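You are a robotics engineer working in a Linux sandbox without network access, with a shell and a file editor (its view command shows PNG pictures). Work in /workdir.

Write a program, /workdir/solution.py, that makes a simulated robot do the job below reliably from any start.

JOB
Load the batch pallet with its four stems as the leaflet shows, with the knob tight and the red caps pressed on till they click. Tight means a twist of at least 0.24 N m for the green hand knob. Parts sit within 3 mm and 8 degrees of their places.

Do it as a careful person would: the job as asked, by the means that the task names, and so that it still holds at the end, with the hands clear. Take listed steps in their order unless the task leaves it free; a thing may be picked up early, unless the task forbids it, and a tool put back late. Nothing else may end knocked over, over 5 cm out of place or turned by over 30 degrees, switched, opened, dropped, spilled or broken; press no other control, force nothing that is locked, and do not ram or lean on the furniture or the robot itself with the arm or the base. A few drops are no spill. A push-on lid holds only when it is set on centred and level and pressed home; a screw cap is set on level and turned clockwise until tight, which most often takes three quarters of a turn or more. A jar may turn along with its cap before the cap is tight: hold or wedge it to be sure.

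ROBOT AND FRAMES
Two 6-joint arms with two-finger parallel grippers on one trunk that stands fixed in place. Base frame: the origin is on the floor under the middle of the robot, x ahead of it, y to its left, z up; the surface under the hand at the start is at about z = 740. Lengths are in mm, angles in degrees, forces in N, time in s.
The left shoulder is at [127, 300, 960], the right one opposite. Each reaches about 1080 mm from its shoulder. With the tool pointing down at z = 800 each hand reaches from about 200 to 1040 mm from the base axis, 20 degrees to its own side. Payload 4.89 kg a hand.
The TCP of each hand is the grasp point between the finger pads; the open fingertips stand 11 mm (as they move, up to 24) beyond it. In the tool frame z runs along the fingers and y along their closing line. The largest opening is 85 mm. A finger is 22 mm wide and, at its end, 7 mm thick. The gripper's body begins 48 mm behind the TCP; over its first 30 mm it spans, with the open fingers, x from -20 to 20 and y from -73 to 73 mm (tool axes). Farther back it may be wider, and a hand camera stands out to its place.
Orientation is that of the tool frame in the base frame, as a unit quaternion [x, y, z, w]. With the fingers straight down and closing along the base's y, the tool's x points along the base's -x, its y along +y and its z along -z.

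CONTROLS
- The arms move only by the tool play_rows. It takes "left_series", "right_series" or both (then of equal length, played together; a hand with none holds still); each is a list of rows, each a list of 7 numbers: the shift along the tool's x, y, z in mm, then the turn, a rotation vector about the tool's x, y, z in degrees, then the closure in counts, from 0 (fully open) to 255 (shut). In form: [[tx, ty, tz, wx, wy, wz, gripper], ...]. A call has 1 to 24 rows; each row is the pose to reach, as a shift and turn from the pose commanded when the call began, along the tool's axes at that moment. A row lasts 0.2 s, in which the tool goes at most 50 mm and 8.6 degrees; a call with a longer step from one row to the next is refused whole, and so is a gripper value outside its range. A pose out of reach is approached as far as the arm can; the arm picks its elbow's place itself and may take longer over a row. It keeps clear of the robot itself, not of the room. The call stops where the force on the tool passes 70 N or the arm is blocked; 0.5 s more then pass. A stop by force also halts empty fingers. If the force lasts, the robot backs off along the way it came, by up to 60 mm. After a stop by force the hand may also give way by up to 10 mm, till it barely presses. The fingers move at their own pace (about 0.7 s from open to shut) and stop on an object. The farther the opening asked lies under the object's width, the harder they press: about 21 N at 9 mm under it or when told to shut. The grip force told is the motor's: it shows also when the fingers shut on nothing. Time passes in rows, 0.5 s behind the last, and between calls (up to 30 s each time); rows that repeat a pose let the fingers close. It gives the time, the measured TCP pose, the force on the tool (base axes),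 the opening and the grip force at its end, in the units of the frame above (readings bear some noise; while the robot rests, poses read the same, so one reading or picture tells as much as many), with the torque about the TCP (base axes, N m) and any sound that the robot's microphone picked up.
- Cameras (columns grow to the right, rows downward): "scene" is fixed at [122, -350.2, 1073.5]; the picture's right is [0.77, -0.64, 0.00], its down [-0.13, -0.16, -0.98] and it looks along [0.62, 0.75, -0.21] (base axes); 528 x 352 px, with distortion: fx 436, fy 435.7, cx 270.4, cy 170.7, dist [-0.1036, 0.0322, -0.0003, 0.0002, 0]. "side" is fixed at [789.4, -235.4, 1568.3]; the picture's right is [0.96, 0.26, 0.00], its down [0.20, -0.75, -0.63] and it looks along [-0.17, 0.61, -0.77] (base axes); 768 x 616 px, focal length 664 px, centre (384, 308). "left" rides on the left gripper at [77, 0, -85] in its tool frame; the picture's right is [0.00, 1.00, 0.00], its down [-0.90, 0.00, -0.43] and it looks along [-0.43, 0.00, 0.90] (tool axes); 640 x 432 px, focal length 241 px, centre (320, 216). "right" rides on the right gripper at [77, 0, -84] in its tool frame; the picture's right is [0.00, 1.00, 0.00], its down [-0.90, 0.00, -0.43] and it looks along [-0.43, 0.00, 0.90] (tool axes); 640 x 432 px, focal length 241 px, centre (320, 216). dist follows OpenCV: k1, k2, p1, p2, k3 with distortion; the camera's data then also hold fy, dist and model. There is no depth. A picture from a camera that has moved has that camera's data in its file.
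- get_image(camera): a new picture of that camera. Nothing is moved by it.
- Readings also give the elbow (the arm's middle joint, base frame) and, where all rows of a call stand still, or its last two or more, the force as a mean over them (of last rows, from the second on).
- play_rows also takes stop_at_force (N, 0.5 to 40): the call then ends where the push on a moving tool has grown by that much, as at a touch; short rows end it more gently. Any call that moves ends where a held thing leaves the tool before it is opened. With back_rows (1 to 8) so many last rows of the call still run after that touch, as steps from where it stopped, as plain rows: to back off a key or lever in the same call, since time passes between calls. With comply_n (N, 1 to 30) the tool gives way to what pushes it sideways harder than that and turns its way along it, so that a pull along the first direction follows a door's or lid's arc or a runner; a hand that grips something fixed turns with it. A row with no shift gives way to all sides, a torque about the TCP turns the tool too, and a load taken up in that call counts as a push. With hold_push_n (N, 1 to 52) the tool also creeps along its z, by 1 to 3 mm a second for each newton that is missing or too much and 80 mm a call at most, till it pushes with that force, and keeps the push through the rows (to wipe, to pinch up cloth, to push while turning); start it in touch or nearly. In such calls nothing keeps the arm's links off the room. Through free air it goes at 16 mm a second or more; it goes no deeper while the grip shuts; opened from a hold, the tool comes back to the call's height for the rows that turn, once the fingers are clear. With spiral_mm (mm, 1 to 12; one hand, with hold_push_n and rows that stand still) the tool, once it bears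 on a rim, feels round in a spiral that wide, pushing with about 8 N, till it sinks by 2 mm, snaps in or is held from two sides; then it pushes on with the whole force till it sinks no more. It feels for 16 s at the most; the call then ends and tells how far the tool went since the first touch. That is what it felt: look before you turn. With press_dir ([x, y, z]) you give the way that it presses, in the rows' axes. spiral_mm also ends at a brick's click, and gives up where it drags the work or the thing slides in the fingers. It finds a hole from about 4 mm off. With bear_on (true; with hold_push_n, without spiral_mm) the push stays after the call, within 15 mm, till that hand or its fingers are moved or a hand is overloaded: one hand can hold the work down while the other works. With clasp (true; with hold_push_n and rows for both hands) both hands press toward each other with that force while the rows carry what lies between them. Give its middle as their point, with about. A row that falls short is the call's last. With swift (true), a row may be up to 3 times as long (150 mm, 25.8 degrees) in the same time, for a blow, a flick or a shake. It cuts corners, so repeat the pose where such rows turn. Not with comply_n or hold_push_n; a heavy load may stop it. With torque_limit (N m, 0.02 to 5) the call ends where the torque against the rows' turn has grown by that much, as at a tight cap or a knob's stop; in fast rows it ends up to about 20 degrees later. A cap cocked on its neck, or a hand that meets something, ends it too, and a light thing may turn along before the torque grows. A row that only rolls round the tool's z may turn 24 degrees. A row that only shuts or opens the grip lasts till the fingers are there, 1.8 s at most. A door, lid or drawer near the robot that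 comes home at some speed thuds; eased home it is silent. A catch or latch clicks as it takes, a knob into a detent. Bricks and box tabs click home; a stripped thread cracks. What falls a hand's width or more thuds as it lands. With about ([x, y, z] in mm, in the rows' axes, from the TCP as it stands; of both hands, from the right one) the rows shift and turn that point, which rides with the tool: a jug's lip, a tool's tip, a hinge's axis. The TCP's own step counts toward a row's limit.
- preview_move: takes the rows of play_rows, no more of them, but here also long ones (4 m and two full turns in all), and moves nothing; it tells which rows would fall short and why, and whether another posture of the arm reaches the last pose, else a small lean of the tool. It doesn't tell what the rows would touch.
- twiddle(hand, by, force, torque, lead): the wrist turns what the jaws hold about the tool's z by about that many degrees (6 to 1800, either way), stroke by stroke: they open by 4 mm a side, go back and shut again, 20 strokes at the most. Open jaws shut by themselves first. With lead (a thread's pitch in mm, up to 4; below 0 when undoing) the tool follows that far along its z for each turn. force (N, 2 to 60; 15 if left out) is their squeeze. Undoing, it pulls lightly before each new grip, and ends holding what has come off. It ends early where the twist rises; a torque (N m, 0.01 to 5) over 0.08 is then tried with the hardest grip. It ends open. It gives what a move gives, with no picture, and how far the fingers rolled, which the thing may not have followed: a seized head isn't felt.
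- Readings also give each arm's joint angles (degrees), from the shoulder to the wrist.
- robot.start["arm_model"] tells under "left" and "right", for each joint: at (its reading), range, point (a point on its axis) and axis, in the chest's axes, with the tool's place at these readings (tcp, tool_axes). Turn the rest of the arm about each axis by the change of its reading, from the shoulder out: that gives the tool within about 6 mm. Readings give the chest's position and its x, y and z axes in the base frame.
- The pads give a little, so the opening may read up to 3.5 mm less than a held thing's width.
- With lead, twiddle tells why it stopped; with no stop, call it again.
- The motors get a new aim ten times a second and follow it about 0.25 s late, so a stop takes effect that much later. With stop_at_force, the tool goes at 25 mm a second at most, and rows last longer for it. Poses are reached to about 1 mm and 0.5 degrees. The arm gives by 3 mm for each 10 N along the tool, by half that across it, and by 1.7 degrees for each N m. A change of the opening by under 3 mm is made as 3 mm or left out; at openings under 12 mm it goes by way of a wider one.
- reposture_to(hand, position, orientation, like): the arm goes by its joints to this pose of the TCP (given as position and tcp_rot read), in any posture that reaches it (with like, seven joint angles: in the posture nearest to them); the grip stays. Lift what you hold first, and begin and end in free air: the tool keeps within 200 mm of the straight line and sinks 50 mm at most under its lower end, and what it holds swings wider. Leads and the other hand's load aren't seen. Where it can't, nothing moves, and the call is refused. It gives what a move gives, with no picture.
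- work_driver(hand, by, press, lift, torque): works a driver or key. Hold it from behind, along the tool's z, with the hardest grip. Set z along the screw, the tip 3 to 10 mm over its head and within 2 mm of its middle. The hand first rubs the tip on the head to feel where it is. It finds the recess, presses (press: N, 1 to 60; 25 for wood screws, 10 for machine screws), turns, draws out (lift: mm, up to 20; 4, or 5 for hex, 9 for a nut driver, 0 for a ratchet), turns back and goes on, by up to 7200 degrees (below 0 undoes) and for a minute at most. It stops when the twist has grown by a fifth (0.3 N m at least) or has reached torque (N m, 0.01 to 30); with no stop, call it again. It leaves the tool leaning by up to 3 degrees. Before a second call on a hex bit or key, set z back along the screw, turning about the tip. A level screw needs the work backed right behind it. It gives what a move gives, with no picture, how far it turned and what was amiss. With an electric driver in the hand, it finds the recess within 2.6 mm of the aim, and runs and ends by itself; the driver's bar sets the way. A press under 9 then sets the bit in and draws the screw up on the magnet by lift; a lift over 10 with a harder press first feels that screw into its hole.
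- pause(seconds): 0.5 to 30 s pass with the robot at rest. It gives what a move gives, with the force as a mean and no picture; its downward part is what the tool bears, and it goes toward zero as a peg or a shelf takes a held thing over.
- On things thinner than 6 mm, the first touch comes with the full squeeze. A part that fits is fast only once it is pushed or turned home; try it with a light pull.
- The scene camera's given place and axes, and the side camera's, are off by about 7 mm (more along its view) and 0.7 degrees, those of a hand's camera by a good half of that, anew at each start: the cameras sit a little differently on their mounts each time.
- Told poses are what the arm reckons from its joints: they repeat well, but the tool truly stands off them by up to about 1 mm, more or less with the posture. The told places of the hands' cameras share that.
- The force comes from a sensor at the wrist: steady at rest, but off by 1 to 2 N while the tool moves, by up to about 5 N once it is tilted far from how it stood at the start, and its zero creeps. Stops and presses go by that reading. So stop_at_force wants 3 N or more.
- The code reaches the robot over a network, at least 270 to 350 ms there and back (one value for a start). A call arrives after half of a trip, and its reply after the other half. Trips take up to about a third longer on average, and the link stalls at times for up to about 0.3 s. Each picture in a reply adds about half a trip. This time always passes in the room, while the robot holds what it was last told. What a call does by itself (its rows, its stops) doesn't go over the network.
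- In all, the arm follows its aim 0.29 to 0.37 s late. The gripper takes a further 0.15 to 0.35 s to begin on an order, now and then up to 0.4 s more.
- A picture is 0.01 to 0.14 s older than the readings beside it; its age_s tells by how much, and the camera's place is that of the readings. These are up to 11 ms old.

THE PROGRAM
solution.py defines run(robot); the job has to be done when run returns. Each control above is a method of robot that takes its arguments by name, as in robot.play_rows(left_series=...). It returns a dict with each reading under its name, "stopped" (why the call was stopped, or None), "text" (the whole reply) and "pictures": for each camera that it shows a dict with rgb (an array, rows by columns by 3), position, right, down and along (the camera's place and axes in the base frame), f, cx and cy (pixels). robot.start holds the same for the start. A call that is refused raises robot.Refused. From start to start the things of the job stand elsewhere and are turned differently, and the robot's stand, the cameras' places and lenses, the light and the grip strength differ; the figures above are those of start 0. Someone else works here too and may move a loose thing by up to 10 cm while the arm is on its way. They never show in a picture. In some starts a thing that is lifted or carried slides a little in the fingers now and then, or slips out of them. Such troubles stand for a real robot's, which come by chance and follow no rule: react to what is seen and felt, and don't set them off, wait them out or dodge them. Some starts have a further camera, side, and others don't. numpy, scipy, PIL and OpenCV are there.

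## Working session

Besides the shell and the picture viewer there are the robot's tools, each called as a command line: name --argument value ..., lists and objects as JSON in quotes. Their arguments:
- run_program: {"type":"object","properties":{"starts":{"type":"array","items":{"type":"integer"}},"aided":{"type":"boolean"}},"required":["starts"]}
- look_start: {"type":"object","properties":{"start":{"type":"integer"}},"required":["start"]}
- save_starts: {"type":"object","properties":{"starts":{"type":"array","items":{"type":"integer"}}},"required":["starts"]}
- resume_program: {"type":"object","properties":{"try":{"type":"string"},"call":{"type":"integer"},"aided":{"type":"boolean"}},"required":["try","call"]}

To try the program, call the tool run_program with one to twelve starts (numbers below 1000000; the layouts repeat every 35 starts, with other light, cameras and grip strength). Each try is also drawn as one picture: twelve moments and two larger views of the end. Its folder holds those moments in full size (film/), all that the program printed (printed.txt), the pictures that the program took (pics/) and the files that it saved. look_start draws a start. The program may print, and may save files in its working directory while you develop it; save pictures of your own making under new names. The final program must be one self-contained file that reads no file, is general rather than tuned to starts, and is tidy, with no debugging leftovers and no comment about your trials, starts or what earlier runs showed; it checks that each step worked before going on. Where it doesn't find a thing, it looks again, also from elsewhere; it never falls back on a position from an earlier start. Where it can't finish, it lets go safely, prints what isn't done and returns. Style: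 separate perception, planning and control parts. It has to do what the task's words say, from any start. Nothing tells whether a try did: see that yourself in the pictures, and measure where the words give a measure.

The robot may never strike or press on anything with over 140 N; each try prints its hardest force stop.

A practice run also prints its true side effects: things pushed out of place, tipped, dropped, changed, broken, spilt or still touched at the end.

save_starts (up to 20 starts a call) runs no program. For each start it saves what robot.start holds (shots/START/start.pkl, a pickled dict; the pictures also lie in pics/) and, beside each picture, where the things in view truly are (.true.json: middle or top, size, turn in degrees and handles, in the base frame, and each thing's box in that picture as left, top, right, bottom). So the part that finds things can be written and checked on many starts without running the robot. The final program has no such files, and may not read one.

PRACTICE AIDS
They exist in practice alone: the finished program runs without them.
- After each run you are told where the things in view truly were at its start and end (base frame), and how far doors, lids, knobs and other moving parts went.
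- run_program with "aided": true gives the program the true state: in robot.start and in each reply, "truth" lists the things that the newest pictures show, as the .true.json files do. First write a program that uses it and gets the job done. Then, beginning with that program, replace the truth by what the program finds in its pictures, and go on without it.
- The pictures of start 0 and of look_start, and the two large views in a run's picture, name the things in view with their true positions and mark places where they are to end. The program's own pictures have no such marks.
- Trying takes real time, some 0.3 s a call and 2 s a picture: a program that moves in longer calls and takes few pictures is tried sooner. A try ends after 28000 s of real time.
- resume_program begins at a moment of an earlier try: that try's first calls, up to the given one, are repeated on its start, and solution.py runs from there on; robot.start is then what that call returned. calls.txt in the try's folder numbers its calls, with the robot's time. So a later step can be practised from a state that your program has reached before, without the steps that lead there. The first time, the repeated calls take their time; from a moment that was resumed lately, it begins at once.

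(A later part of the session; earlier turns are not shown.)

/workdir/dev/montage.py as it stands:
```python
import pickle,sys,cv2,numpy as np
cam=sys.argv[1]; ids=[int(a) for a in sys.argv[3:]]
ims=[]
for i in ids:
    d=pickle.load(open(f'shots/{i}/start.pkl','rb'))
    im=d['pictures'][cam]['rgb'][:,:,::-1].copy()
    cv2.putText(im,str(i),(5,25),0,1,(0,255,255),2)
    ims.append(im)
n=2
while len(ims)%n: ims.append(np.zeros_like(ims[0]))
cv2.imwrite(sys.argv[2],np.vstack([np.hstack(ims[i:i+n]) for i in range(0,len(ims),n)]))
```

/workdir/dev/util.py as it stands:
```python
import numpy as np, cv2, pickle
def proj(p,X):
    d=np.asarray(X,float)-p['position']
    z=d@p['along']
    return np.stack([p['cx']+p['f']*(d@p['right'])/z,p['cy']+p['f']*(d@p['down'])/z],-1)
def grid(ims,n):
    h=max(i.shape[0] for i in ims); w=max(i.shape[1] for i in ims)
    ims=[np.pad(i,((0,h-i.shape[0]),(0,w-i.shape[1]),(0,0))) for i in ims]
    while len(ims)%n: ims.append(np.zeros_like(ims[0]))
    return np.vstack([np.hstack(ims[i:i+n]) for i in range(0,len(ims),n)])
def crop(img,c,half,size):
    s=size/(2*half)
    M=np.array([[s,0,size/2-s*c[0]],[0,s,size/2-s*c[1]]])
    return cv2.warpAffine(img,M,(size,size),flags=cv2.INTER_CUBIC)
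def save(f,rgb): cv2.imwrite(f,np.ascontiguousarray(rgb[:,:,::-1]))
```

View /workdir/dev/a.png

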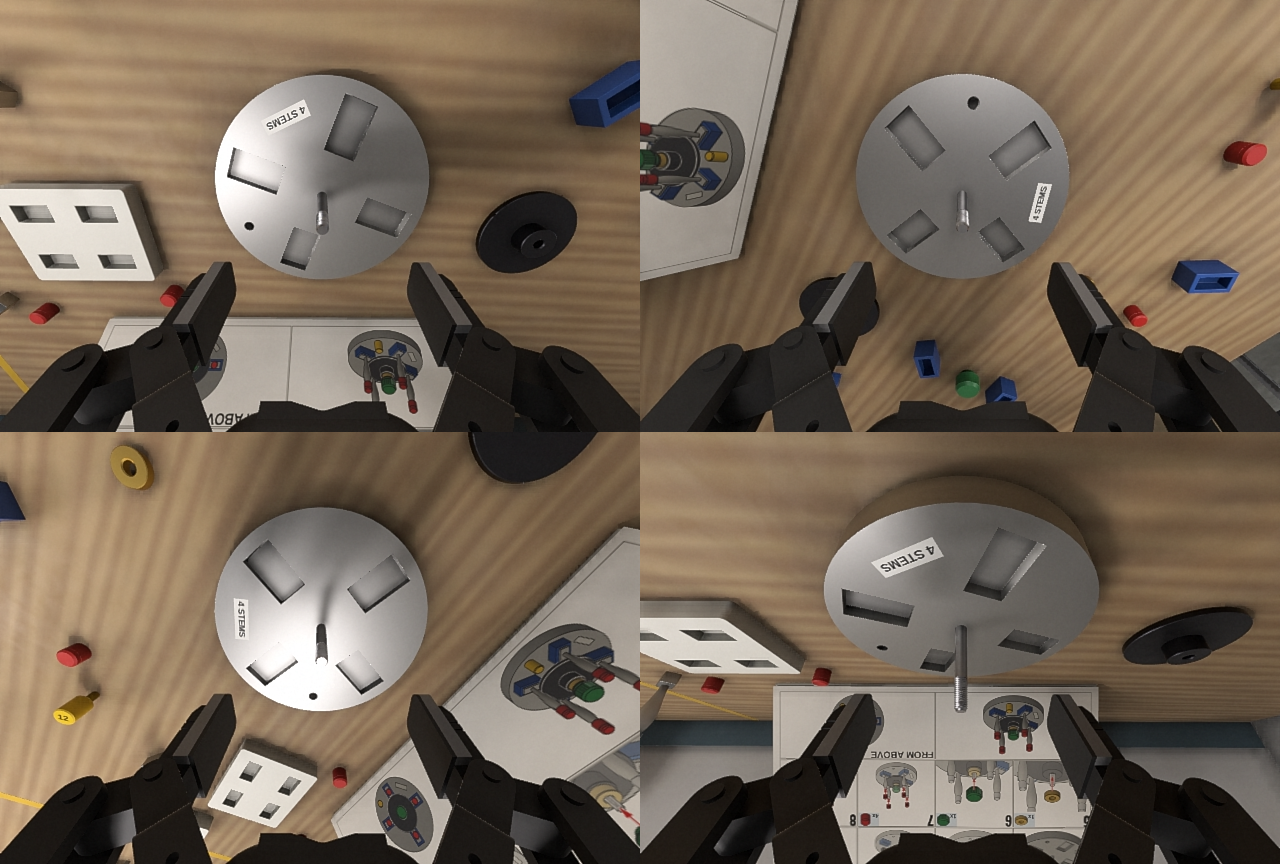

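View /workdir/dev/b.png

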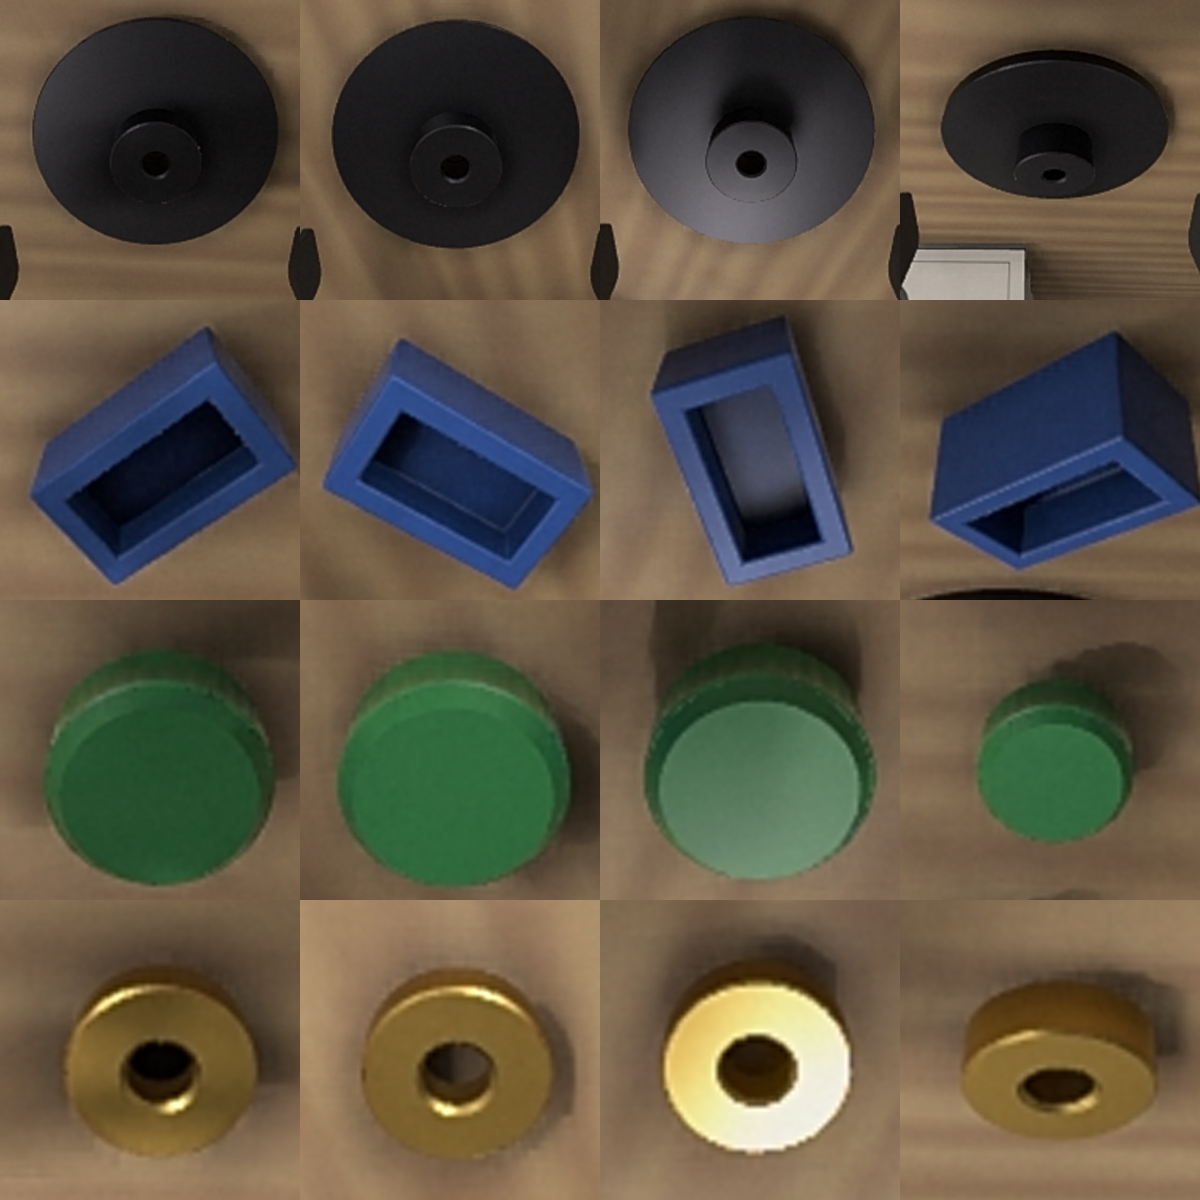

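View /workdir/dev/c.png

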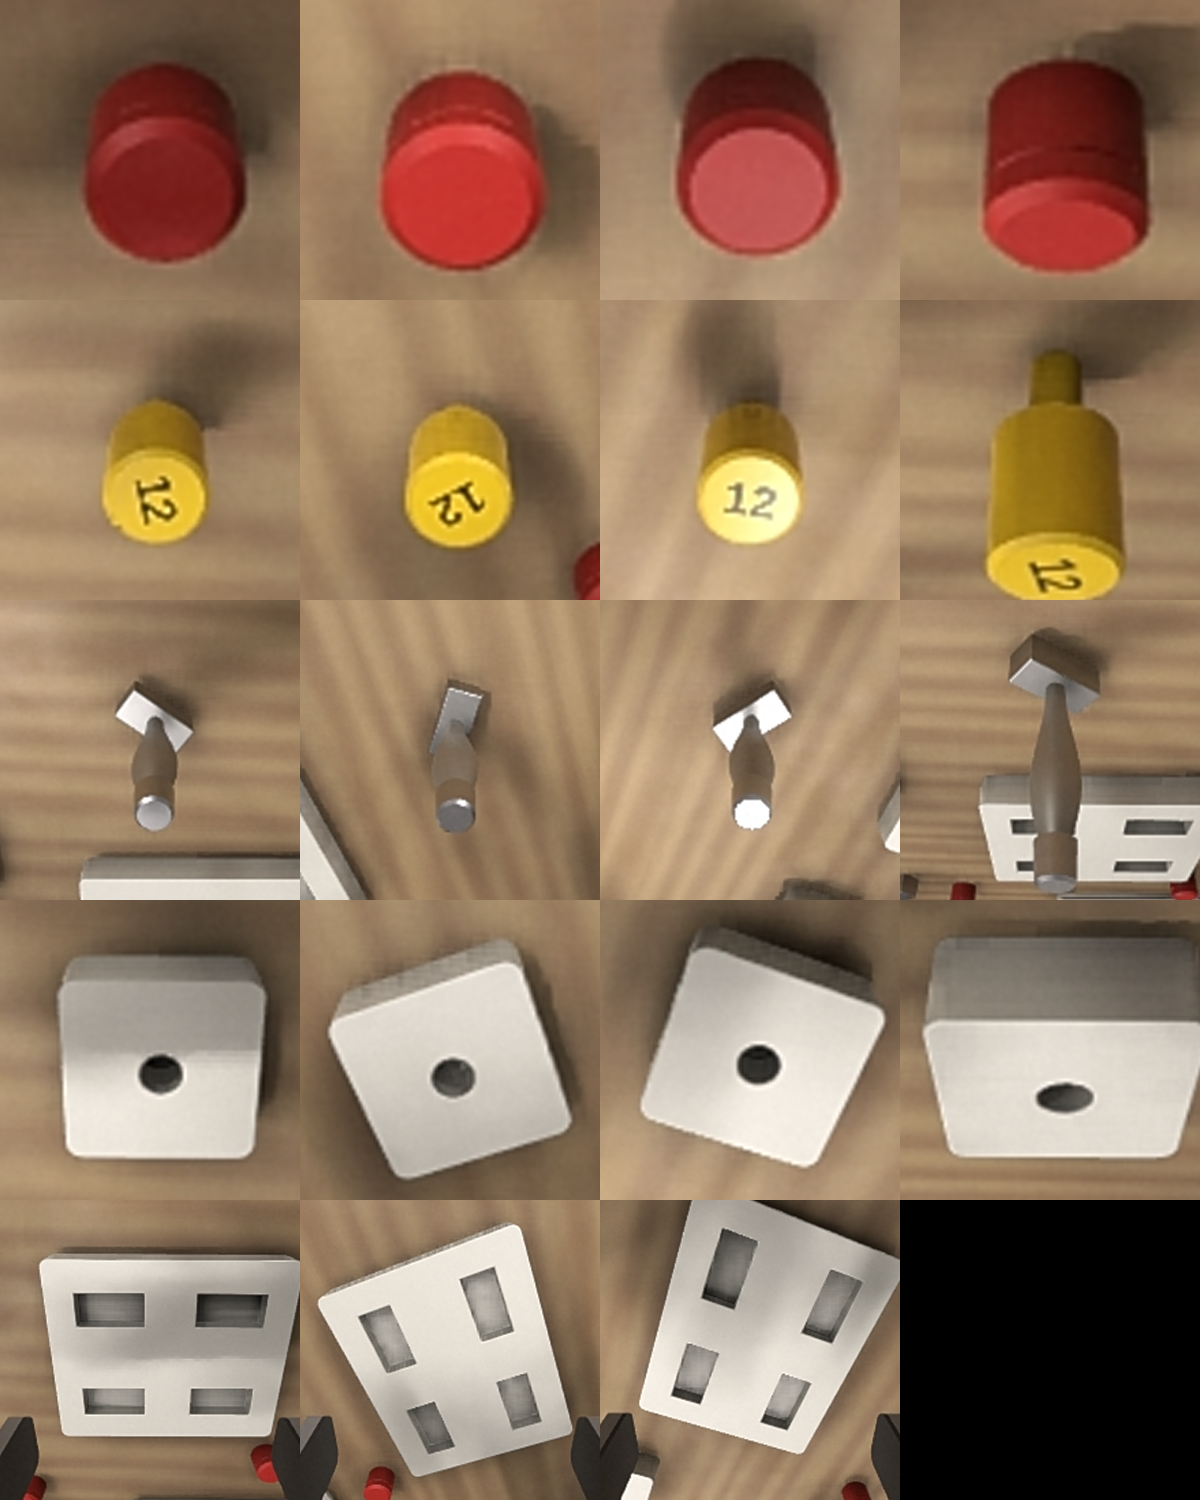

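```bash
cd /workdir; grep -n -A12 "goto \[623 660 900\]" runs/004_start0/printed.txt | head -9; python3 - <<'E'
import pickle,numpy as np
from scipy.spatial.transform import Rotation as Rot
for i in range(0,35,2):
    d=pickle.load(open(f'/workdir/shots/{i}/start.pkl','rb'))
    p=d['pictures']['left']; R=Rot.from_quat(d['left_tcp_rot']).as_matrix()
    print(i,p['f'],p['cx'],p['cy'],p['rgb'].shape,p.get('dist'),np.round(R.T@(p['position']-d['left_position']),1),np.round(R.T@p['along'],3),np.round(R.T@p['right'],3), np.median(p['rgb'][:150].reshape(-1,3),0))
E
python3 dev/montage.py left dev/m1.png 3 7 13 21 27 32; python3 -c "
import cv2
i=cv2.imread('dev/m1.png'); cv2.imwrite('dev/m1.png',cv2.resize(i,None,fx=.8,fy=.8,interpolation=cv2.INTER_AREA))"
```

```text
26:goto [623 660 900] -> [623.8 660.4 900.1] None [] 74.7
27-goto [642.9 660.  787.4] -> [642.3 660.6 787.1] None [] 76.3
28-goto [629.8 678.7 787.4] -> [629.6 678.9 787.2] None [] 79.7
29-goto [629.8 641.3 787.4] -> [630.3 641.2 787.2] None [] 84.9
30:goto [623 660 900] -> [622.9 659.9 900.6] None [] 88.3
31-goto [622.2 660.  780.1] -> [623.2 660.1 851.3] stopped in row 4 (left hand): the arm was blocked; the commanded pose is now the measured one [] 89.8
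32:goto [623 660 900] -> [622.7 660.1 899.9] None [] 91.8
33-goto [598 463 900] -> [597.3 462.9 899.9] None [] 93.8
34-goto [617.9 463.  781.4] -> [618.5 462.9 781.6] None [] 95.5
0 241.0 320.0 216.0 (432, 640, 3) None [ 77.1   0.5 -85.4] [-0.43   0.     0.903] [ 0.  1. -0.] [146. 119.  90.]
2 241.0 320.0 216.0 (432, 640, 3) None [ 76.3  -0.1 -85.1] [-0.429  0.001  0.903] [ 0.001  1.    -0.001] [137. 109.  80.]
4 241.0 320.0 216.0 (432, 640, 3) None [ 77.6   0.6 -84.8] [-0.43   0.001  0.903] [ 0.002  1.    -0.   ] [116. 102.  78.]
6 241.0 320.0 216.0 (432, 640, 3) None [ 76.7   0.4 -84.6] [-0.431 -0.002  0.902] [-0.002  1.     0.001] [150. 124.  92.]
8 241.0 320.0 216.0 (432, 640, 3) None [ 77.5   0.1 -85. ] [-0.431 -0.001  0.902] [0.    1.    0.002] [127.  97.  65.]
10 241.0 320.0 216.0 (432, 640, 3) None [ 76.8  -0.6 -85. ] [-0.43  -0.     0.903] [0. 1. 0.] [115.  92.  67.]
12 241.0 320.0 216.0 (432, 640, 3) None [ 77.1  -0.6 -85.4] [-0.43   0.002  0.903] [ 0.002  1.    -0.001] [60. 57. 49.]
14 241.0 320.0 216.0 (432, 640, 3) None [ 77.1   1.  -85.3] [-0.43  -0.     0.903] [0.    1.    0.001] [113.  92.  69.]
16 241.0 320.0 216.0 (432, 640, 3) None [ 75.8   0.5 -84.1] [-0.431 -0.     0.902] [-0.001  1.    -0.   ] [160. 144. 123.]
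18 241.0 320.0 216.0 (432, 640, 3) None [ 76.1  -0.4 -85. ] [-0.43  -0.     0.903] [0.001 1.    0.001] [135. 113.  88.]
20 241.0 320.0 216.0 (432, 640, 3) None [ 76.5  -0.1 -85.2] [-0.432  0.002  0.902] [ 0.002  1.    -0.001] [121. 102.  76.]
22 241.0 320.0 216.0 (432, 640, 3) None [ 77.    0.8 -85.1] [-0.43   0.002  0.903] [ 0.002  1.    -0.001] [142. 118.  90.]
24 241.0 320.0 216.0 (432, 640, 3) None [ 76.9   0.6 -85.1] [-0.429  0.     0.903] [-0.  1. -0.] [133. 113.  88.]
26 241.0 320.0 216.0 (432, 640, 3) None [ 76.1  -0.4 -85.3] [-0.43  -0.     0.903] [0.001 1.    0.001] [127. 104.  79.]
28 241.0 320.0 216.0 (432, 640, 3) None [ 77.   -0.3 -85.1] [-0.43  -0.001  0.903] [0.    1.    0.001] [138. 114.  87.]
30 241.0 320.0 216.0 (432, 640, 3) None [ 76.3   0.3 -85.2] [-0.43  -0.     0.903] [0.    1.    0.001] [136. 116.  92.]
32 241.0 320.0 216.0 (432, 640, 3) None [ 76.9  -0.6 -85.1] [-0.431 -0.     0.902] [-0.  1.  0.] [146. 119.  88.]
34 241.0 320.0 216.0 (432, 640, 3) None [ 77.2   0.9 -85. ] [-0.43  -0.     0.903] [-0.002  1.    -0.   ] [92. 76. 61.]
```

View /workdir/dev/m1.png

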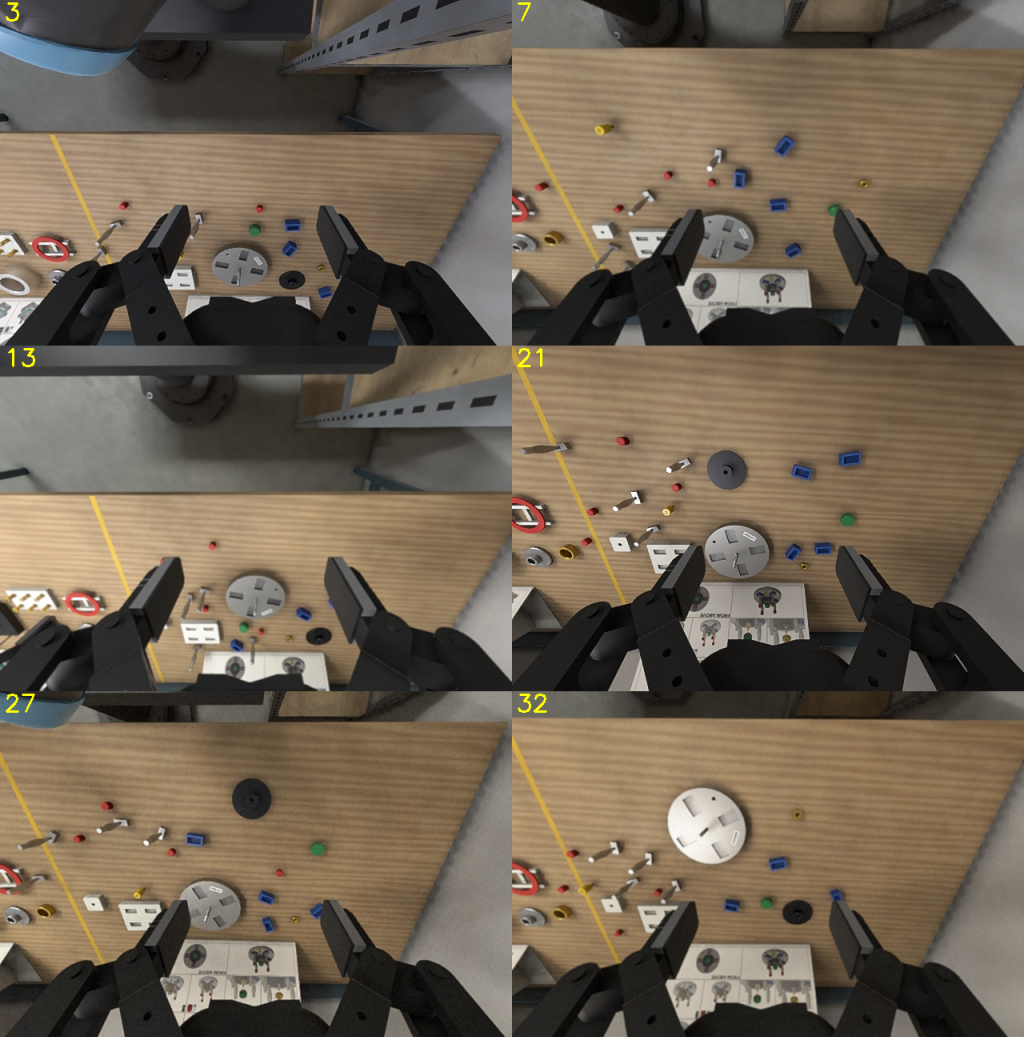

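```bash
cd /workdir; ls runs/004_start0/film; python3 - <<'E'
import sys; sys.path.insert(0,'dev')
from util import *
S=pickle.load(open('runs/004_start0/shots.pkl','rb'))
s=[s for s in S if s['tag']=='knob'][-1]
print(s['read']['text'])
ims=[]
for i in (3,13,12,27):
    d=pickle.load(open(f'shots/{i}/start.pkl','rb')); ims.append(d['pictures']['left']['rgb'][:216])
    print(i,d['pictures']['left']['position'])
ims=[(255*(i/255)**.6).astype(np.uint8) for i in ims]
d=pickle.load(open(f'shots/14/start.pkl','rb'))
save('dev/a.png',np.vstack([grid(ims,2),np.pad((255*(d['pictures']['side']['rgb'][:400]/255)**.6).astype(np.uint8),((0,0),(0,512),(0,0)))]))
E
```

```text
00_0s.png
01_18s.png
02_31s.png
03_51s.png
04_66s.png
05_85s.png
06_95s.png
07_118s.png
08_135s.png
09_162s.png
10_181s.png
11_206s.png
clock: 89.8
left_position: [623.2, 660.1, 851.3]
left_tcp_rot: [0.0, 0.997, -0.002, 0.081]
left_ft_force: [0.0, 0.1, -0.4]
left_ft_torque: [0.0, -0.01, 0.0]
left_finger_gap: 85.0
left_gripper_force: 0.1
left_joint angles: [-38.2, 24.6, 0.0, 108.8, 140.6, 84.0, -37.8]
left_elbow: [203.0, 524.2, 1346.9]
right_position: [450.1, -450.1, 1099.4]
right_tcp_rot: [0.0, 1.0, -0.001, -0.001]
right_ft_force: [-0.1, -0.8, -0.2]
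right_ft_torque: [0.1, -0.01, 0.01]
right_finger_gap: 85.0
right_gripper_force: 0.2
right_joint angles: [-24.3, -16.9, 0.0, 110.5, 93.6, 90.1, -24.3]
right_elbow: [-49.9, -363.0, 1367.0]
left joints allow a turn about the tool's z of: [130.0, -210.0]
the left forearm leant on something, up to 31 N
chest position: [-0.0, -0.5, 959.9]
chest axes: [[1.0, 0.0, -0.0002], [0.0, 1.0, 0.0006], [0.0002, -0.0006, 1.0]]
stops so far: 1
stopped in row 4 (left hand): the arm was blocked; the commanded pose is now the measured one
3 [ 236.2  464.5 1161.9]
13 [ 249.7  344.5 1169. ]
12 [ 245.7  457.6 1088.6]
27 [ 280.6  538.7 1191.5]
```

View /workdir/dev/a.png

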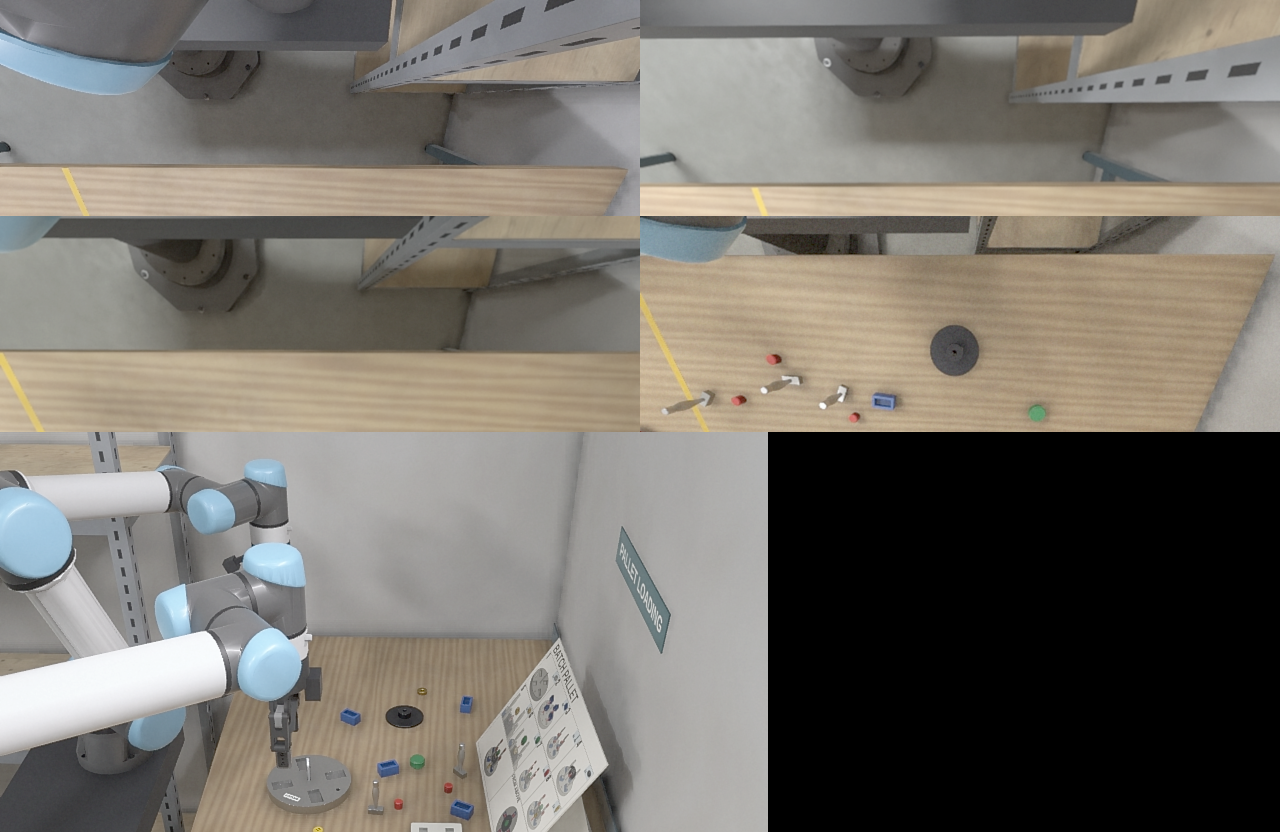

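```bash
cd /workdir; cat >> dev/util.py <<'E'
def ortho(p,z,x0,x1,y0,y1,res=1.0):
    xs=np.arange(x1,x0,-res); ys=np.arange(y1,y0,-res)
    X,Y=np.meshgrid(xs,ys,indexing='ij')
    P=np.stack([X,Y,np.full_like(X,z)],-1)
    uv=proj(p,P).astype(np.float32)-.5
    uv[((P-p['position'])@p['along'])<10]=-99
    return cv2.remap(p['rgb'],uv[...,0],uv[...,1],cv2.INTER_LINEAR)
def truth(i):
    import glob,json
    T={}
    for f in glob.glob(f'/workdir/shots/{i}/pics/*.true.json'):
        for t in json.load(open(f))['things']: T[(t['name'],tuple(t['centre']))]=t
    return list(T.values())
E
python3 - <<'E'
import sys; sys.path.insert(0,'dev')
from util import *
for i in range(35):
    d=pickle.load(open(f'shots/{i}/start.pkl','rb'))
    out=[]
    for cam in ('left','right','side'):
        o=ortho(d['pictures'][cam],740,100,1100,-250,1150,2).astype(np.float32)
        s=o.sum(-1)+1; wood=((o[...,0]-o[...,2])/s>0.07); seen=s>2
        yl=((o[...,1]-o[...,2])/s>0.2)&((o[...,0]-o[...,1])/s<0.12)
        ys=np.arange(1150,-250,-2); xs=np.arange(1100,100,-2)
        prof=yl[(xs>420)&(xs<800)].sum(0)*(np.abs(ys)<150); y=ys[np.convolve(prof,np.ones(5),'same').argmax()] if prof.max()>20 else None
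        cols=(ys>0)&(ys<500)
        w=wood[:,cols].sum(1)/np.maximum(seen[:,cols].sum(1),1); ok=seen[:,cols].sum(1)>60
        e=None
        for k in range(len(xs)-8,250,-1):
            if ok[k-5:k+6].all() and w[k-5:k].min()>.7 and w[k+2:k+6].max()<.3: e=xs[k]
        out.append((e,y))
    T=truth(i)
    j=[(round(float(np.degrees(np.arctan2(t['centre'][1]-420,t['centre'][0]-60)+np.arcsin(134/np.hypot(t['centre'][1]-420,t['centre'][0]-60))))),t['name'].split()[-1],int(t['centre'][0]),int(t['centre'][1])) for t in T]
    print(i,[(None if a is None else int(a),None if b is None else int(b)) for a,b in out],'j1',d['left_joint angles'][0],sorted(j)[::-1][:2])
E
```

```text
0 [(None, 10), (None, 10), (None, 8)] j1 -29.2 [(39, 'nest', 572, 659), (35, 'nest', 789, 761)]
1 [(None, 4), (None, 14), (None, 16)] j1 -39.6 [(48, 'nest', 527, 742), (41, 'nest', 598, 706)]
2 [(None, 28), (None, 10), (None, 12)] j1 -45.7 [(46, 'nest', 504, 685), (38, 'washer', 569, 642)]
3 [(340, 10), (334, 10), (348, 4)] j1 -41.5 [(38, 'nest', 697, 751), (30, 'washer', 769, 678)]
4 [(None, -40), (None, -40), (None, -42)] j1 -15.1 [(37, 'nest', 689, 727), (31, 'nest', 691, 643)]
5 [(None, 26), (None, 8), (132, 8)] j1 -40.4 [(44, 'nest', 606, 761), (36, 'nest', 691, 706)]
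6 [(None, 20), (None, 12), (None, 14)] j1 -26.2 [(46, 'nest', 481, 661), (38, 'nest', 589, 664)]
7 [(244, 18), (None, 12), (None, 10)] j1 -42.5 [(50, 'washer', 520, 760), (42, 'nest', 422, 562)]
8 [(None, 56), (None, 62), (None, 62)] j1 -36.2 [(56, 'nest', 458, 771), (44, 'washer', 453, 611)]
9 [(234, 4), (None, 12), (None, 4)] j1 -24.2 [(46, 'nest', 445, 628), (34, 'disc', 546, 587)]
10 [(None, 114), (None, 110), (None, 102)] j1 -30.5 [(53, 'nest', 455, 725), (51, 'nest', 620, 904)]
11 [(None, -6), (None, None), (None, 10)] j1 -38.2 [(50, 'nest', 440, 660), (38, 'washer', 731, 766)]
12 [(None, 10), (None, 6), (None, 12)] j1 -38.5 [(41, 'washer', 625, 735), (35, 'nest', 445, 525)]
13 [(386, -38), (None, -38), (392, -50)] j1 -13.0 [(32, 'nest', 728, 677), (25, 'nest', 727, 579)]
14 [(None, 16), (None, 14), (None, 14)] j1 -48.5 [(40, 'nest', 526, 631), (39, 'washer', 690, 756)]
15 [(192, 62), (None, 62), (None, 62)] j1 -41.7 [(60, 'nest', 465, 860), (49, 'nest', 547, 772)]
16 [(296, 26), (None, 10), (296, 8)] j1 -45.6 [(40, 'washer', 619, 708), (37, 'disc', 730, 762)]
17 [(244, 14), (None, 12), (None, -4)] j1 -48.5 [(40, 'washer', 548, 653), (40, 'nest', 601, 704)]
18 [(244, 12), (None, 10), (None, 2)] j1 -39.5 [(47, 'nest', 555, 758), (37, 'nest', 636, 690)]
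19 [(None, 2), (None, 10), (None, 8)] j1 -28.2 [(43, 'nest', 560, 704), (31, 'washer', 669, 627)]
20 [(None, 16), (None, 8), (None, -4)] j1 -24.4 [(46, 'nest', 550, 732), (40, 'nest', 690, 769)]
21 [(None, 18), (None, 8), (None, -12)] j1 -27.2 [(48, 'nest', 442, 649), (35, 'nest', 471, 547)]
22 [(None, 10), (None, 12), (None, 8)] j1 -29.5 [(55, 'nest', 309, 545), (41, 'washer', 683, 792)]
23 [(None, 14), (None, 4), (136, 6)] j1 -28.1 [(60, 'nest', 411, 759), (41, 'nest', 603, 717)]
24 [(246, 10), (None, 12), (238, 16)] j1 -39.4 [(43, 'nest', 660, 803), (42, 'nest', 599, 721)]
25 [(None, 62), (None, 58), (None, 66)] j1 -38.3 [(43, 'nest', 586, 726), (39, 'washer', 720, 776)]
26 [(None, 68), (None, 58), (190, 56)] j1 -48.1 [(53, 'nest', 360, 595), (52, 'washer', 556, 830)]
27 [(194, 14), (None, 10), (None, 8)] j1 -46.4 [(49, 'disc', 333, 529), (39, 'nest', 639, 718)]
28 [(242, 14), (None, 10), (None, 4)] j1 -40.7 [(48, 'disc', 548, 766), (37, 'cap', 534, 608)]
29 [(None, 68), (None, 62), (None, 60)] j1 -45.4 [(45, 'washer', 652, 822), (45, 'nest', 479, 654)]
30 [(None, None), (None, 18), (None, 8)] j1 -46.9 [(49, 'nest', 430, 644), (36, 'nest', 718, 725)]
31 [(None, 10), (None, 12), (None, 2)] j1 -38.5 [(42, 'nest', 615, 737), (36, 'nest', 763, 773)]
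32 [(None, 6), (None, 10), (None, 6)] j1 -22.5 [(30, 'nest', 935, 768), (29, 'washer', 616, 574)]
33 [(244, 112), (None, 108), (None, 110)] j1 -38.3 [(50, 'nest', 506, 742), (44, 'disc', 624, 774)]
34 [(None, -2), (None, 20), (None, 8)] j1 -49.3 [(43, 'washer', 569, 715), (43, 'disc', 454, 606)]
```

```bash
cd /workdir; python3 - <<'E'
import sys; sys.path.insert(0,'dev')
from util import *
from scipy.spatial.transform import Rotation as Rot
S=pickle.load(open('runs/004_start0/shots.pkl','rb'))
for s in S[:18]:
    p=s['pic']; d=s['read']; R=Rot.from_quat(d['left_tcp_rot']).as_matrix()
    print(s['tag'],np.round(R.T@(p['position']-d['left_position']),2),np.round(R.T@p['along'],4),np.round(R.T@p['right'],4),p['age_s'],d['left_joint angles'],d['left_ft_force'])
print(S[0]['read'].keys())
E
```

```text
pallet [ 77.27   1.2  -85.25] [-4.319e-01  4.000e-04  9.019e-01] [ 0.e+00  1.e+00 -4.e-04] 0.124 [-11.8, 37.6, 0.0, 81.8, 119.3, 90.0, -11.8] [-0.6, 0.2, 0.1]
pallet [ 76.66   0.7  -85.24] [-0.4315 -0.0017  0.9021] [-7.0e-04  1.0e+00  1.6e-03] 0.12 [-12.5, 37.1, 0.0, 82.4, 119.5, 90.0, 47.5] [-0.2, 0.1, 0.0]
pallet [ 76.35  -0.31 -85.03] [-0.4317 -0.0011  0.902 ] [1.0e-04 1.0e+00 1.2e-03] 0.116 [-12.8, 36.0, 0.0, 84.6, 120.8, 89.8, 107.3] [0.0, 0.0, -0.2]
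pallet [ 76.16   0.54 -85.17] [-4.311e-01 -5.000e-04  9.023e-01] [0.001  1.     0.0011] 0.119 [-12.5, 37.1, 0.0, 82.6, 119.6, 89.9, 47.5] [-0.6, 0.0, -0.2]
pallet [ 77.33   0.63 -85.25] [-0.4307  0.0013  0.9025] [ 2.2e-03  1.0e+00 -5.0e-04] 0.111 [-11.8, 37.6, 0.0, 81.9, 119.6, 90.2, -12.0] [-0.5, 0.4, -0.3]
pallet [ 78.18   0.18 -85.34] [-4.296e-01 -4.000e-04  9.030e-01] [0.e+00 1.e+00 5.e-04] 0.107 [-11.3, 37.0, 0.0, 82.8, 119.9, 90.2, -71.3] [-0.1, 0.0, -0.1]
pallet [ 77.67  -0.77 -84.73] [-0.4305 -0.001   0.9026] [0.0016 1.     0.0019] 0.113 [-11.5, 36.1, 0.0, 84.3, 120.2, 90.0, -131.4] [0.4, 0.0, -0.2]
pallet [ 78.07   0.63 -85.08] [-4.306e-01 -2.000e-04  9.025e-01] [-0.0026  1.     -0.001 ] 0.129 [-11.4, 37.0, 0.0, 82.8, 119.8, 89.9, -71.2] [-0.6, -0.4, 0.0]
pallet [ 76.66   1.09 -85.34] [-0.4303  0.0013  0.9026] [ 0.      1.     -0.0014] 0.124 [-15.9, 34.2, 0.0, 115.0, 183.0, 80.8, -13.3] [1.8, -0.2, 0.1]
disc [ 77.07   0.96 -85.05] [-0.4313  0.0011  0.9022] [ 1.4e-03  1.0e+00 -6.0e-04] 0.116 [-24.7, 53.5, 0.0, 64.3, 117.7, 90.0, -24.3] [-0.1, 0.3, 0.1]
disc [ 76.09   0.72 -85.27] [-4.313e-01  2.000e-04  9.022e-01] [6.0000e-04 1.0001e+00 0.0000e+00] 0.121 [-26.4, 52.6, 0.0, 66.3, 118.8, 90.0, 43.5] [0.1, -0.3, 0.0]
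disc [ 78.     0.23 -85.1 ] [-0.4305  0.0015  0.9026] [ 2.100e-03  9.999e-01 -6.000e-04] 0.122 [-23.9, 51.2, 0.0, 68.9, 120.2, 90.0, -93.9] [0.0, 0.2, -0.2]
disc [ 76.91   0.72 -85.48] [-4.304e-01  8.000e-04  9.026e-01] [ 6.e-04  1.e+00 -6.e-04] 0.13 [-29.9, 44.2, 0.0, 93.4, 159.3, 77.7, -27.7] [0.9, 0.0, -0.1]
nest [ 77.58   0.69 -84.38] [-0.4329  0.0014  0.9015] [ 2.0e-04  1.0e+00 -1.4e-03] 0.1 [-30.1, 40.5, 0.0, 89.5, 129.6, 90.1, -30.0] [-0.4, -0.3, 0.1]
nest [ 76.18   0.39 -85.23] [-0.431   0.001   0.9023] [ 1.0e-04  1.0e+00 -1.1e-03] 0.102 [-32.1, 39.9, 0.0, 91.0, 131.0, 90.0, 37.8] [0.0, -0.6, -0.4]
nest [ 77.54  -0.11 -84.91] [-0.4291  0.0017  0.9032] [ 0.0018  1.     -0.001 ] 0.127 [-29.4, 38.5, 0.0, 93.5, 131.9, 89.8, -99.5] [0.0, 0.4, -0.4]
nest [ 76.54   0.97 -84.87] [-4.299e-01  7.000e-04  9.029e-01] [0.0016 1.     0.    ] 0.114 [-36.3, 37.2, 0.0, 110.9, 168.6, 75.8, -33.7] [1.0, 0.3, 0.0]
knob [ 77.38   0.77 -85.18] [-4.329e-01  8.000e-04  9.014e-01] [-4.0e-04  1.0e+00 -1.1e-03] 0.118 [-34.5, 34.7, 0.0, 100.8, 135.4, 90.5, -34.5] [-0.1, -0.2, 0.2]
dict_keys(['stopped', 'text', 'clock', 'left_position', 'left_tcp_rot', 'left_ft_force', 'left_ft_torque', 'left_finger_gap', 'left_gripper_force', 'left_joint angles', 'left_elbow', 'right_position', 'right_tcp_rot', 'right_ft_force', 'right_ft_torque', 'right_finger_gap', 'right_gripper_force', 'right_joint angles', 'right_elbow', "left joints allow a turn about the tool's z of", 'chest position', 'chest axes', 'pictures'])
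```

```bash
cd /workdir; python3 - <<'E'
s='''import numpy as np, pickle
from scipy.spatial.transform import Rotation as Rot
def run(robot):
    log=[]
    cmd=np.zeros(3)
    def mv(d,n=1,hold=0,pic=1,**kw):
        nonlocal cmd
        d=np.array(d,float); t=d*[-1,1,-1]
        rows=[[*map(float,t*k/n),0,0,0,0] for k in range(1,n+1)]; rows+=[rows[-1]]*hold
        r=robot.play_rows(left_series=rows,**kw); cmd=cmd+d
        out=f"{d} n{n} h{hold} t{r['clock']} read {np.round(np.array(r['left_position'])-p0-cmd,1)}"
        for _ in range(pic):
            p=robot.get_image(camera='left')['pictures']['left']
            out+=f" cam {np.round(p['position']-c0-cmd,1)} {np.round(np.degrees(np.cross(a0,p['along'])),2)}"
        print(out)
    p0=np.array(robot.start['left_position']); c0=robot.start['pictures']['left']['position']; a0=robot.start['pictures']['left']['along']
    mv([50,-150,-100],4,pic=2)
    mv([0,0,0],1)
    mv([0.5,0,0]); mv([0.5,0,0]); mv([-0.5,0,0]); mv([0,0.5,0]); mv([0,0.5,0]); mv([0,-1,0]); mv([2,2,0]); mv([-2,-2,0])
    mv([0,0,-30],1,pic=2); mv([0,0,30],3); mv([0,0,-30],6); mv([100,0,0],3,hold=2); mv([-100,0,0],3,hold=2); mv([0,-100,0],3,hold=2); mv([0,100,0],3,hold=5)
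    mv([0,0,30],1); mv([0,0,-30],1,stop_at_force=5)
    r=robot.preview_move(left_series=[[-600,0,0,0,0,0,0]]); print(r)
    r=robot.preview_move(left_series=[[0,-100,0,0,0,0,0]]); print(r)
'''
open('solution.py','w').write(s)
E
```

```text
(no output)
```

run_program --starts '[0]'

```text
start 0: the program ran to its end; ended at 42 s after 42 calls; force stops 0; side effects: none; picture: runs/005_start0/film.png
truly, at the start (base frame, mm): round batch pallet middle [765.0, 433.0, 780.0], turned -21.0 degrees; blue stem nest middle [510.0, 389.0, 751.0], turned -147.0 degrees; blasted stem middle [669.0, 37.0, 780.0], turned 41.0 degrees; blue stem nest middle [691.0, 643.0, 751.0], turned 128.0 degrees; blasted stem middle [687.0, 187.0, 780.0], turned 54.0 degrees; blue stem nest middle [572.0, 659.0, 751.0], turned 91.0 degrees; blasted stem middle [901.0, 78.0, 780.0], turned -55.0 degrees; blue stem nest middle [789.0, 761.0, 751.0], turned -170.0 degrees; blasted stem middle [612.0, 10.0, 780.0], turned -103.0 degrees; black clamp disc middle [812.0, 628.0, 750.0], turned -101.0 degrees; thick brass washer middle [598.0, 463.0, 744.0], turned -37.0 degrees; yellow batch peg middle [605.0, 247.0, 758.0], turned 11.0 degrees; red masking cap middle [585.0, 292.0, 748.0], turned 102.0 degrees; red masking cap middle [523.0, 463.0, 748.0], turned 35.0 degrees; red masking cap middle [885.0, 273.0, 748.0], turned 66.0 degrees; red masking cap middle [911.0, 123.0, 748.0], turned -18.0 degrees
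truly, at the end (base frame, mm): round batch pallet middle [765.0, 433.0, 780.0], turned -21.0 degrees; blue stem nest middle [510.0, 389.0, 751.0], turned -147.0 degrees; blasted stem middle [669.0, 37.0, 780.0], turned 41.0 degrees; blue stem nest middle [691.0, 643.0, 751.0], turned 128.0 degrees; blasted stem middle [687.0, 187.0, 780.0], turned 54.0 degrees; blue stem nest middle [572.0, 659.0, 751.0], turned 91.0 degrees; blasted stem middle [901.0, 78.0, 780.0], turned -55.0 degrees; blue stem nest middle [789.0, 761.0, 751.0], turned -170.0 degrees; blasted stem middle [612.0, 10.0, 780.0], turned -103.0 degrees; black clamp disc middle [812.0, 628.0, 750.0], turned -101.0 degrees; thick brass washer middle [598.0, 463.0, 744.0], turned -37.0 degrees; yellow batch peg middle [605.0, 247.0, 758.0], turned 11.0 degrees; red masking cap middle [585.0, 292.0, 748.0], turned 102.0 degrees; red masking cap middle [523.0, 463.0, 748.0], turned 35.0 degrees; red masking cap middle [885.0, 273.0, 748.0], turned 66.0 degrees; red masking cap middle [911.0, 123.0, 748.0], turned -18.0 degrees
[  50. -150. -100.] n4 h0 t1.7 read [-0.7 -0.7 -0.5] cam [-0.5  0.  -0.3] [0.01 0.01 0.  ] cam [-0.6  0.  -0.3] [ 0.01 -0.01  0.  ]
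[0. 0. 0.] n1 h0 t4.0 read [-0.7 -0.6 -0.4] cam [-0.6  0.  -0.3] [ 0.01 -0.    0.  ]
[0.5 0.  0. ] n1 h0 t5.8 read [ 0.2 -0.5 -0.3] cam [ 0.4 -0.1 -0.5] [ 0.   -0.02 -0.  ]
[0.5 0.  0. ] n1 h0 t7.5 read [-0.3 -0.4 -0.2] cam [-0.1 -0.1 -0.5] [ 0.   -0.02 -0.  ]
[-0.5  0.   0. ] n1 h0 t9.3 read [ 0.2 -0.4 -0.2] cam [ 0.4 -0.1 -0.5] [ 0.   -0.02 -0.  ]
[0.  0.5 0. ] n1 h0 t11.1 read [ 0.2 -1.  -0.2] cam [ 0.4 -0.6 -0.5] [ 0.   -0.02 -0.  ]
[0.  0.5 0. ] n1 h0 t12.9 read [ 0.   0.  -0.1] cam [-0.1  0.1 -0.2] [ 0.01 -0.01  0.  ]
[ 0. -1.  0.] n1 h0 t14.6 read [-0.1 -0.5  0. ] cam [ 0.1 -0.1 -0.3] [ 0.01 -0.    0.  ]
[2. 2. 0.] n1 h0 t16.4 read [ 0.   0.  -0.1] cam [ 0.1  0.3 -0.3] [-0.01 -0.01 -0.  ]
[-2. -2.  0.] n1 h0 t18.2 read [ 0.  -0.4 -0.2] cam [ 0.  -0.1 -0.3] [-0.01 -0.   -0.  ]
[  0.   0. -30.] n1 h0 t20.0 read [ 0.3 -0.7 -0.1] cam [ 0.  -0.1 -0.3] [ 0.01 -0.01  0.  ] cam [-0.1 -0.1 -0.2] [ 0.01 -0.02  0.  ]
[ 0.  0. 30.] n3 h0 t22.7 read [-0.1 -0.6 -0.4] cam [-0.2 -0.2 -0.5] [-0.01  0.   -0.  ]
[  0.   0. -30.] n6 h0 t25.5 read [-0.1 -0.7  0. ] cam [-0.1 -0.2 -0.2] [ 0.02 -0.02  0.01]
[100.   0.   0.] n3 h2 t28.0 read [-0.3 -1.1  0. ] cam [-0.2 -0.4  0. ] [0.   0.01 0.  ]
[-100.    0.    0.] n3 h2 t30.6 read [ 0.1 -0.5 -0.3] cam [ 0.2  0.  -0.3] [ 0.   -0.01 -0.  ]
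[   0. -100.    0.] n3 h2 t33.2 read [ 0.2 -0.4 -0.5] cam [ 0.2 -0.1 -0.6] [-0.01 -0.   -0.  ]
[  0. 100.   0.] n3 h5 t36.3 read [-0.4 -0.7 -0.1] cam [-0.3 -0.1 -0.3] [0.   0.01 0.  ]
[ 0.  0. 30.] n1 h0 t38.1 read [-0.1  0.2 -0.2] cam [0.  0.1 0.1] [ 0.01 -0.    0.  ]
[  0.   0. -30.] n1 h0 t40.9 read [ 0.  -0.6  0.4] cam [ 0.1 -0.1  0.2] [ 0.01 -0.02  0.  ]
{'stopped': None, 'text': 'left hand would fall short: row 1 (row 1: joint 3 at its end (1 is at the shoulder); short by 254.0 mm and 0.0 degrees; no clear posture reaches the last pose from here)', 'left hand would fall short': 'row 1 (row 1: joint 3 at its end (1 is at the shoulder); short by 254.0 mm and 0.0 degrees; no clear posture reaches the last pose from here)', 'pictures': {}}
{'stopped': None, 'text': 'every row is in reach', 'every row is in reach': '', 'pictures': {}}
```

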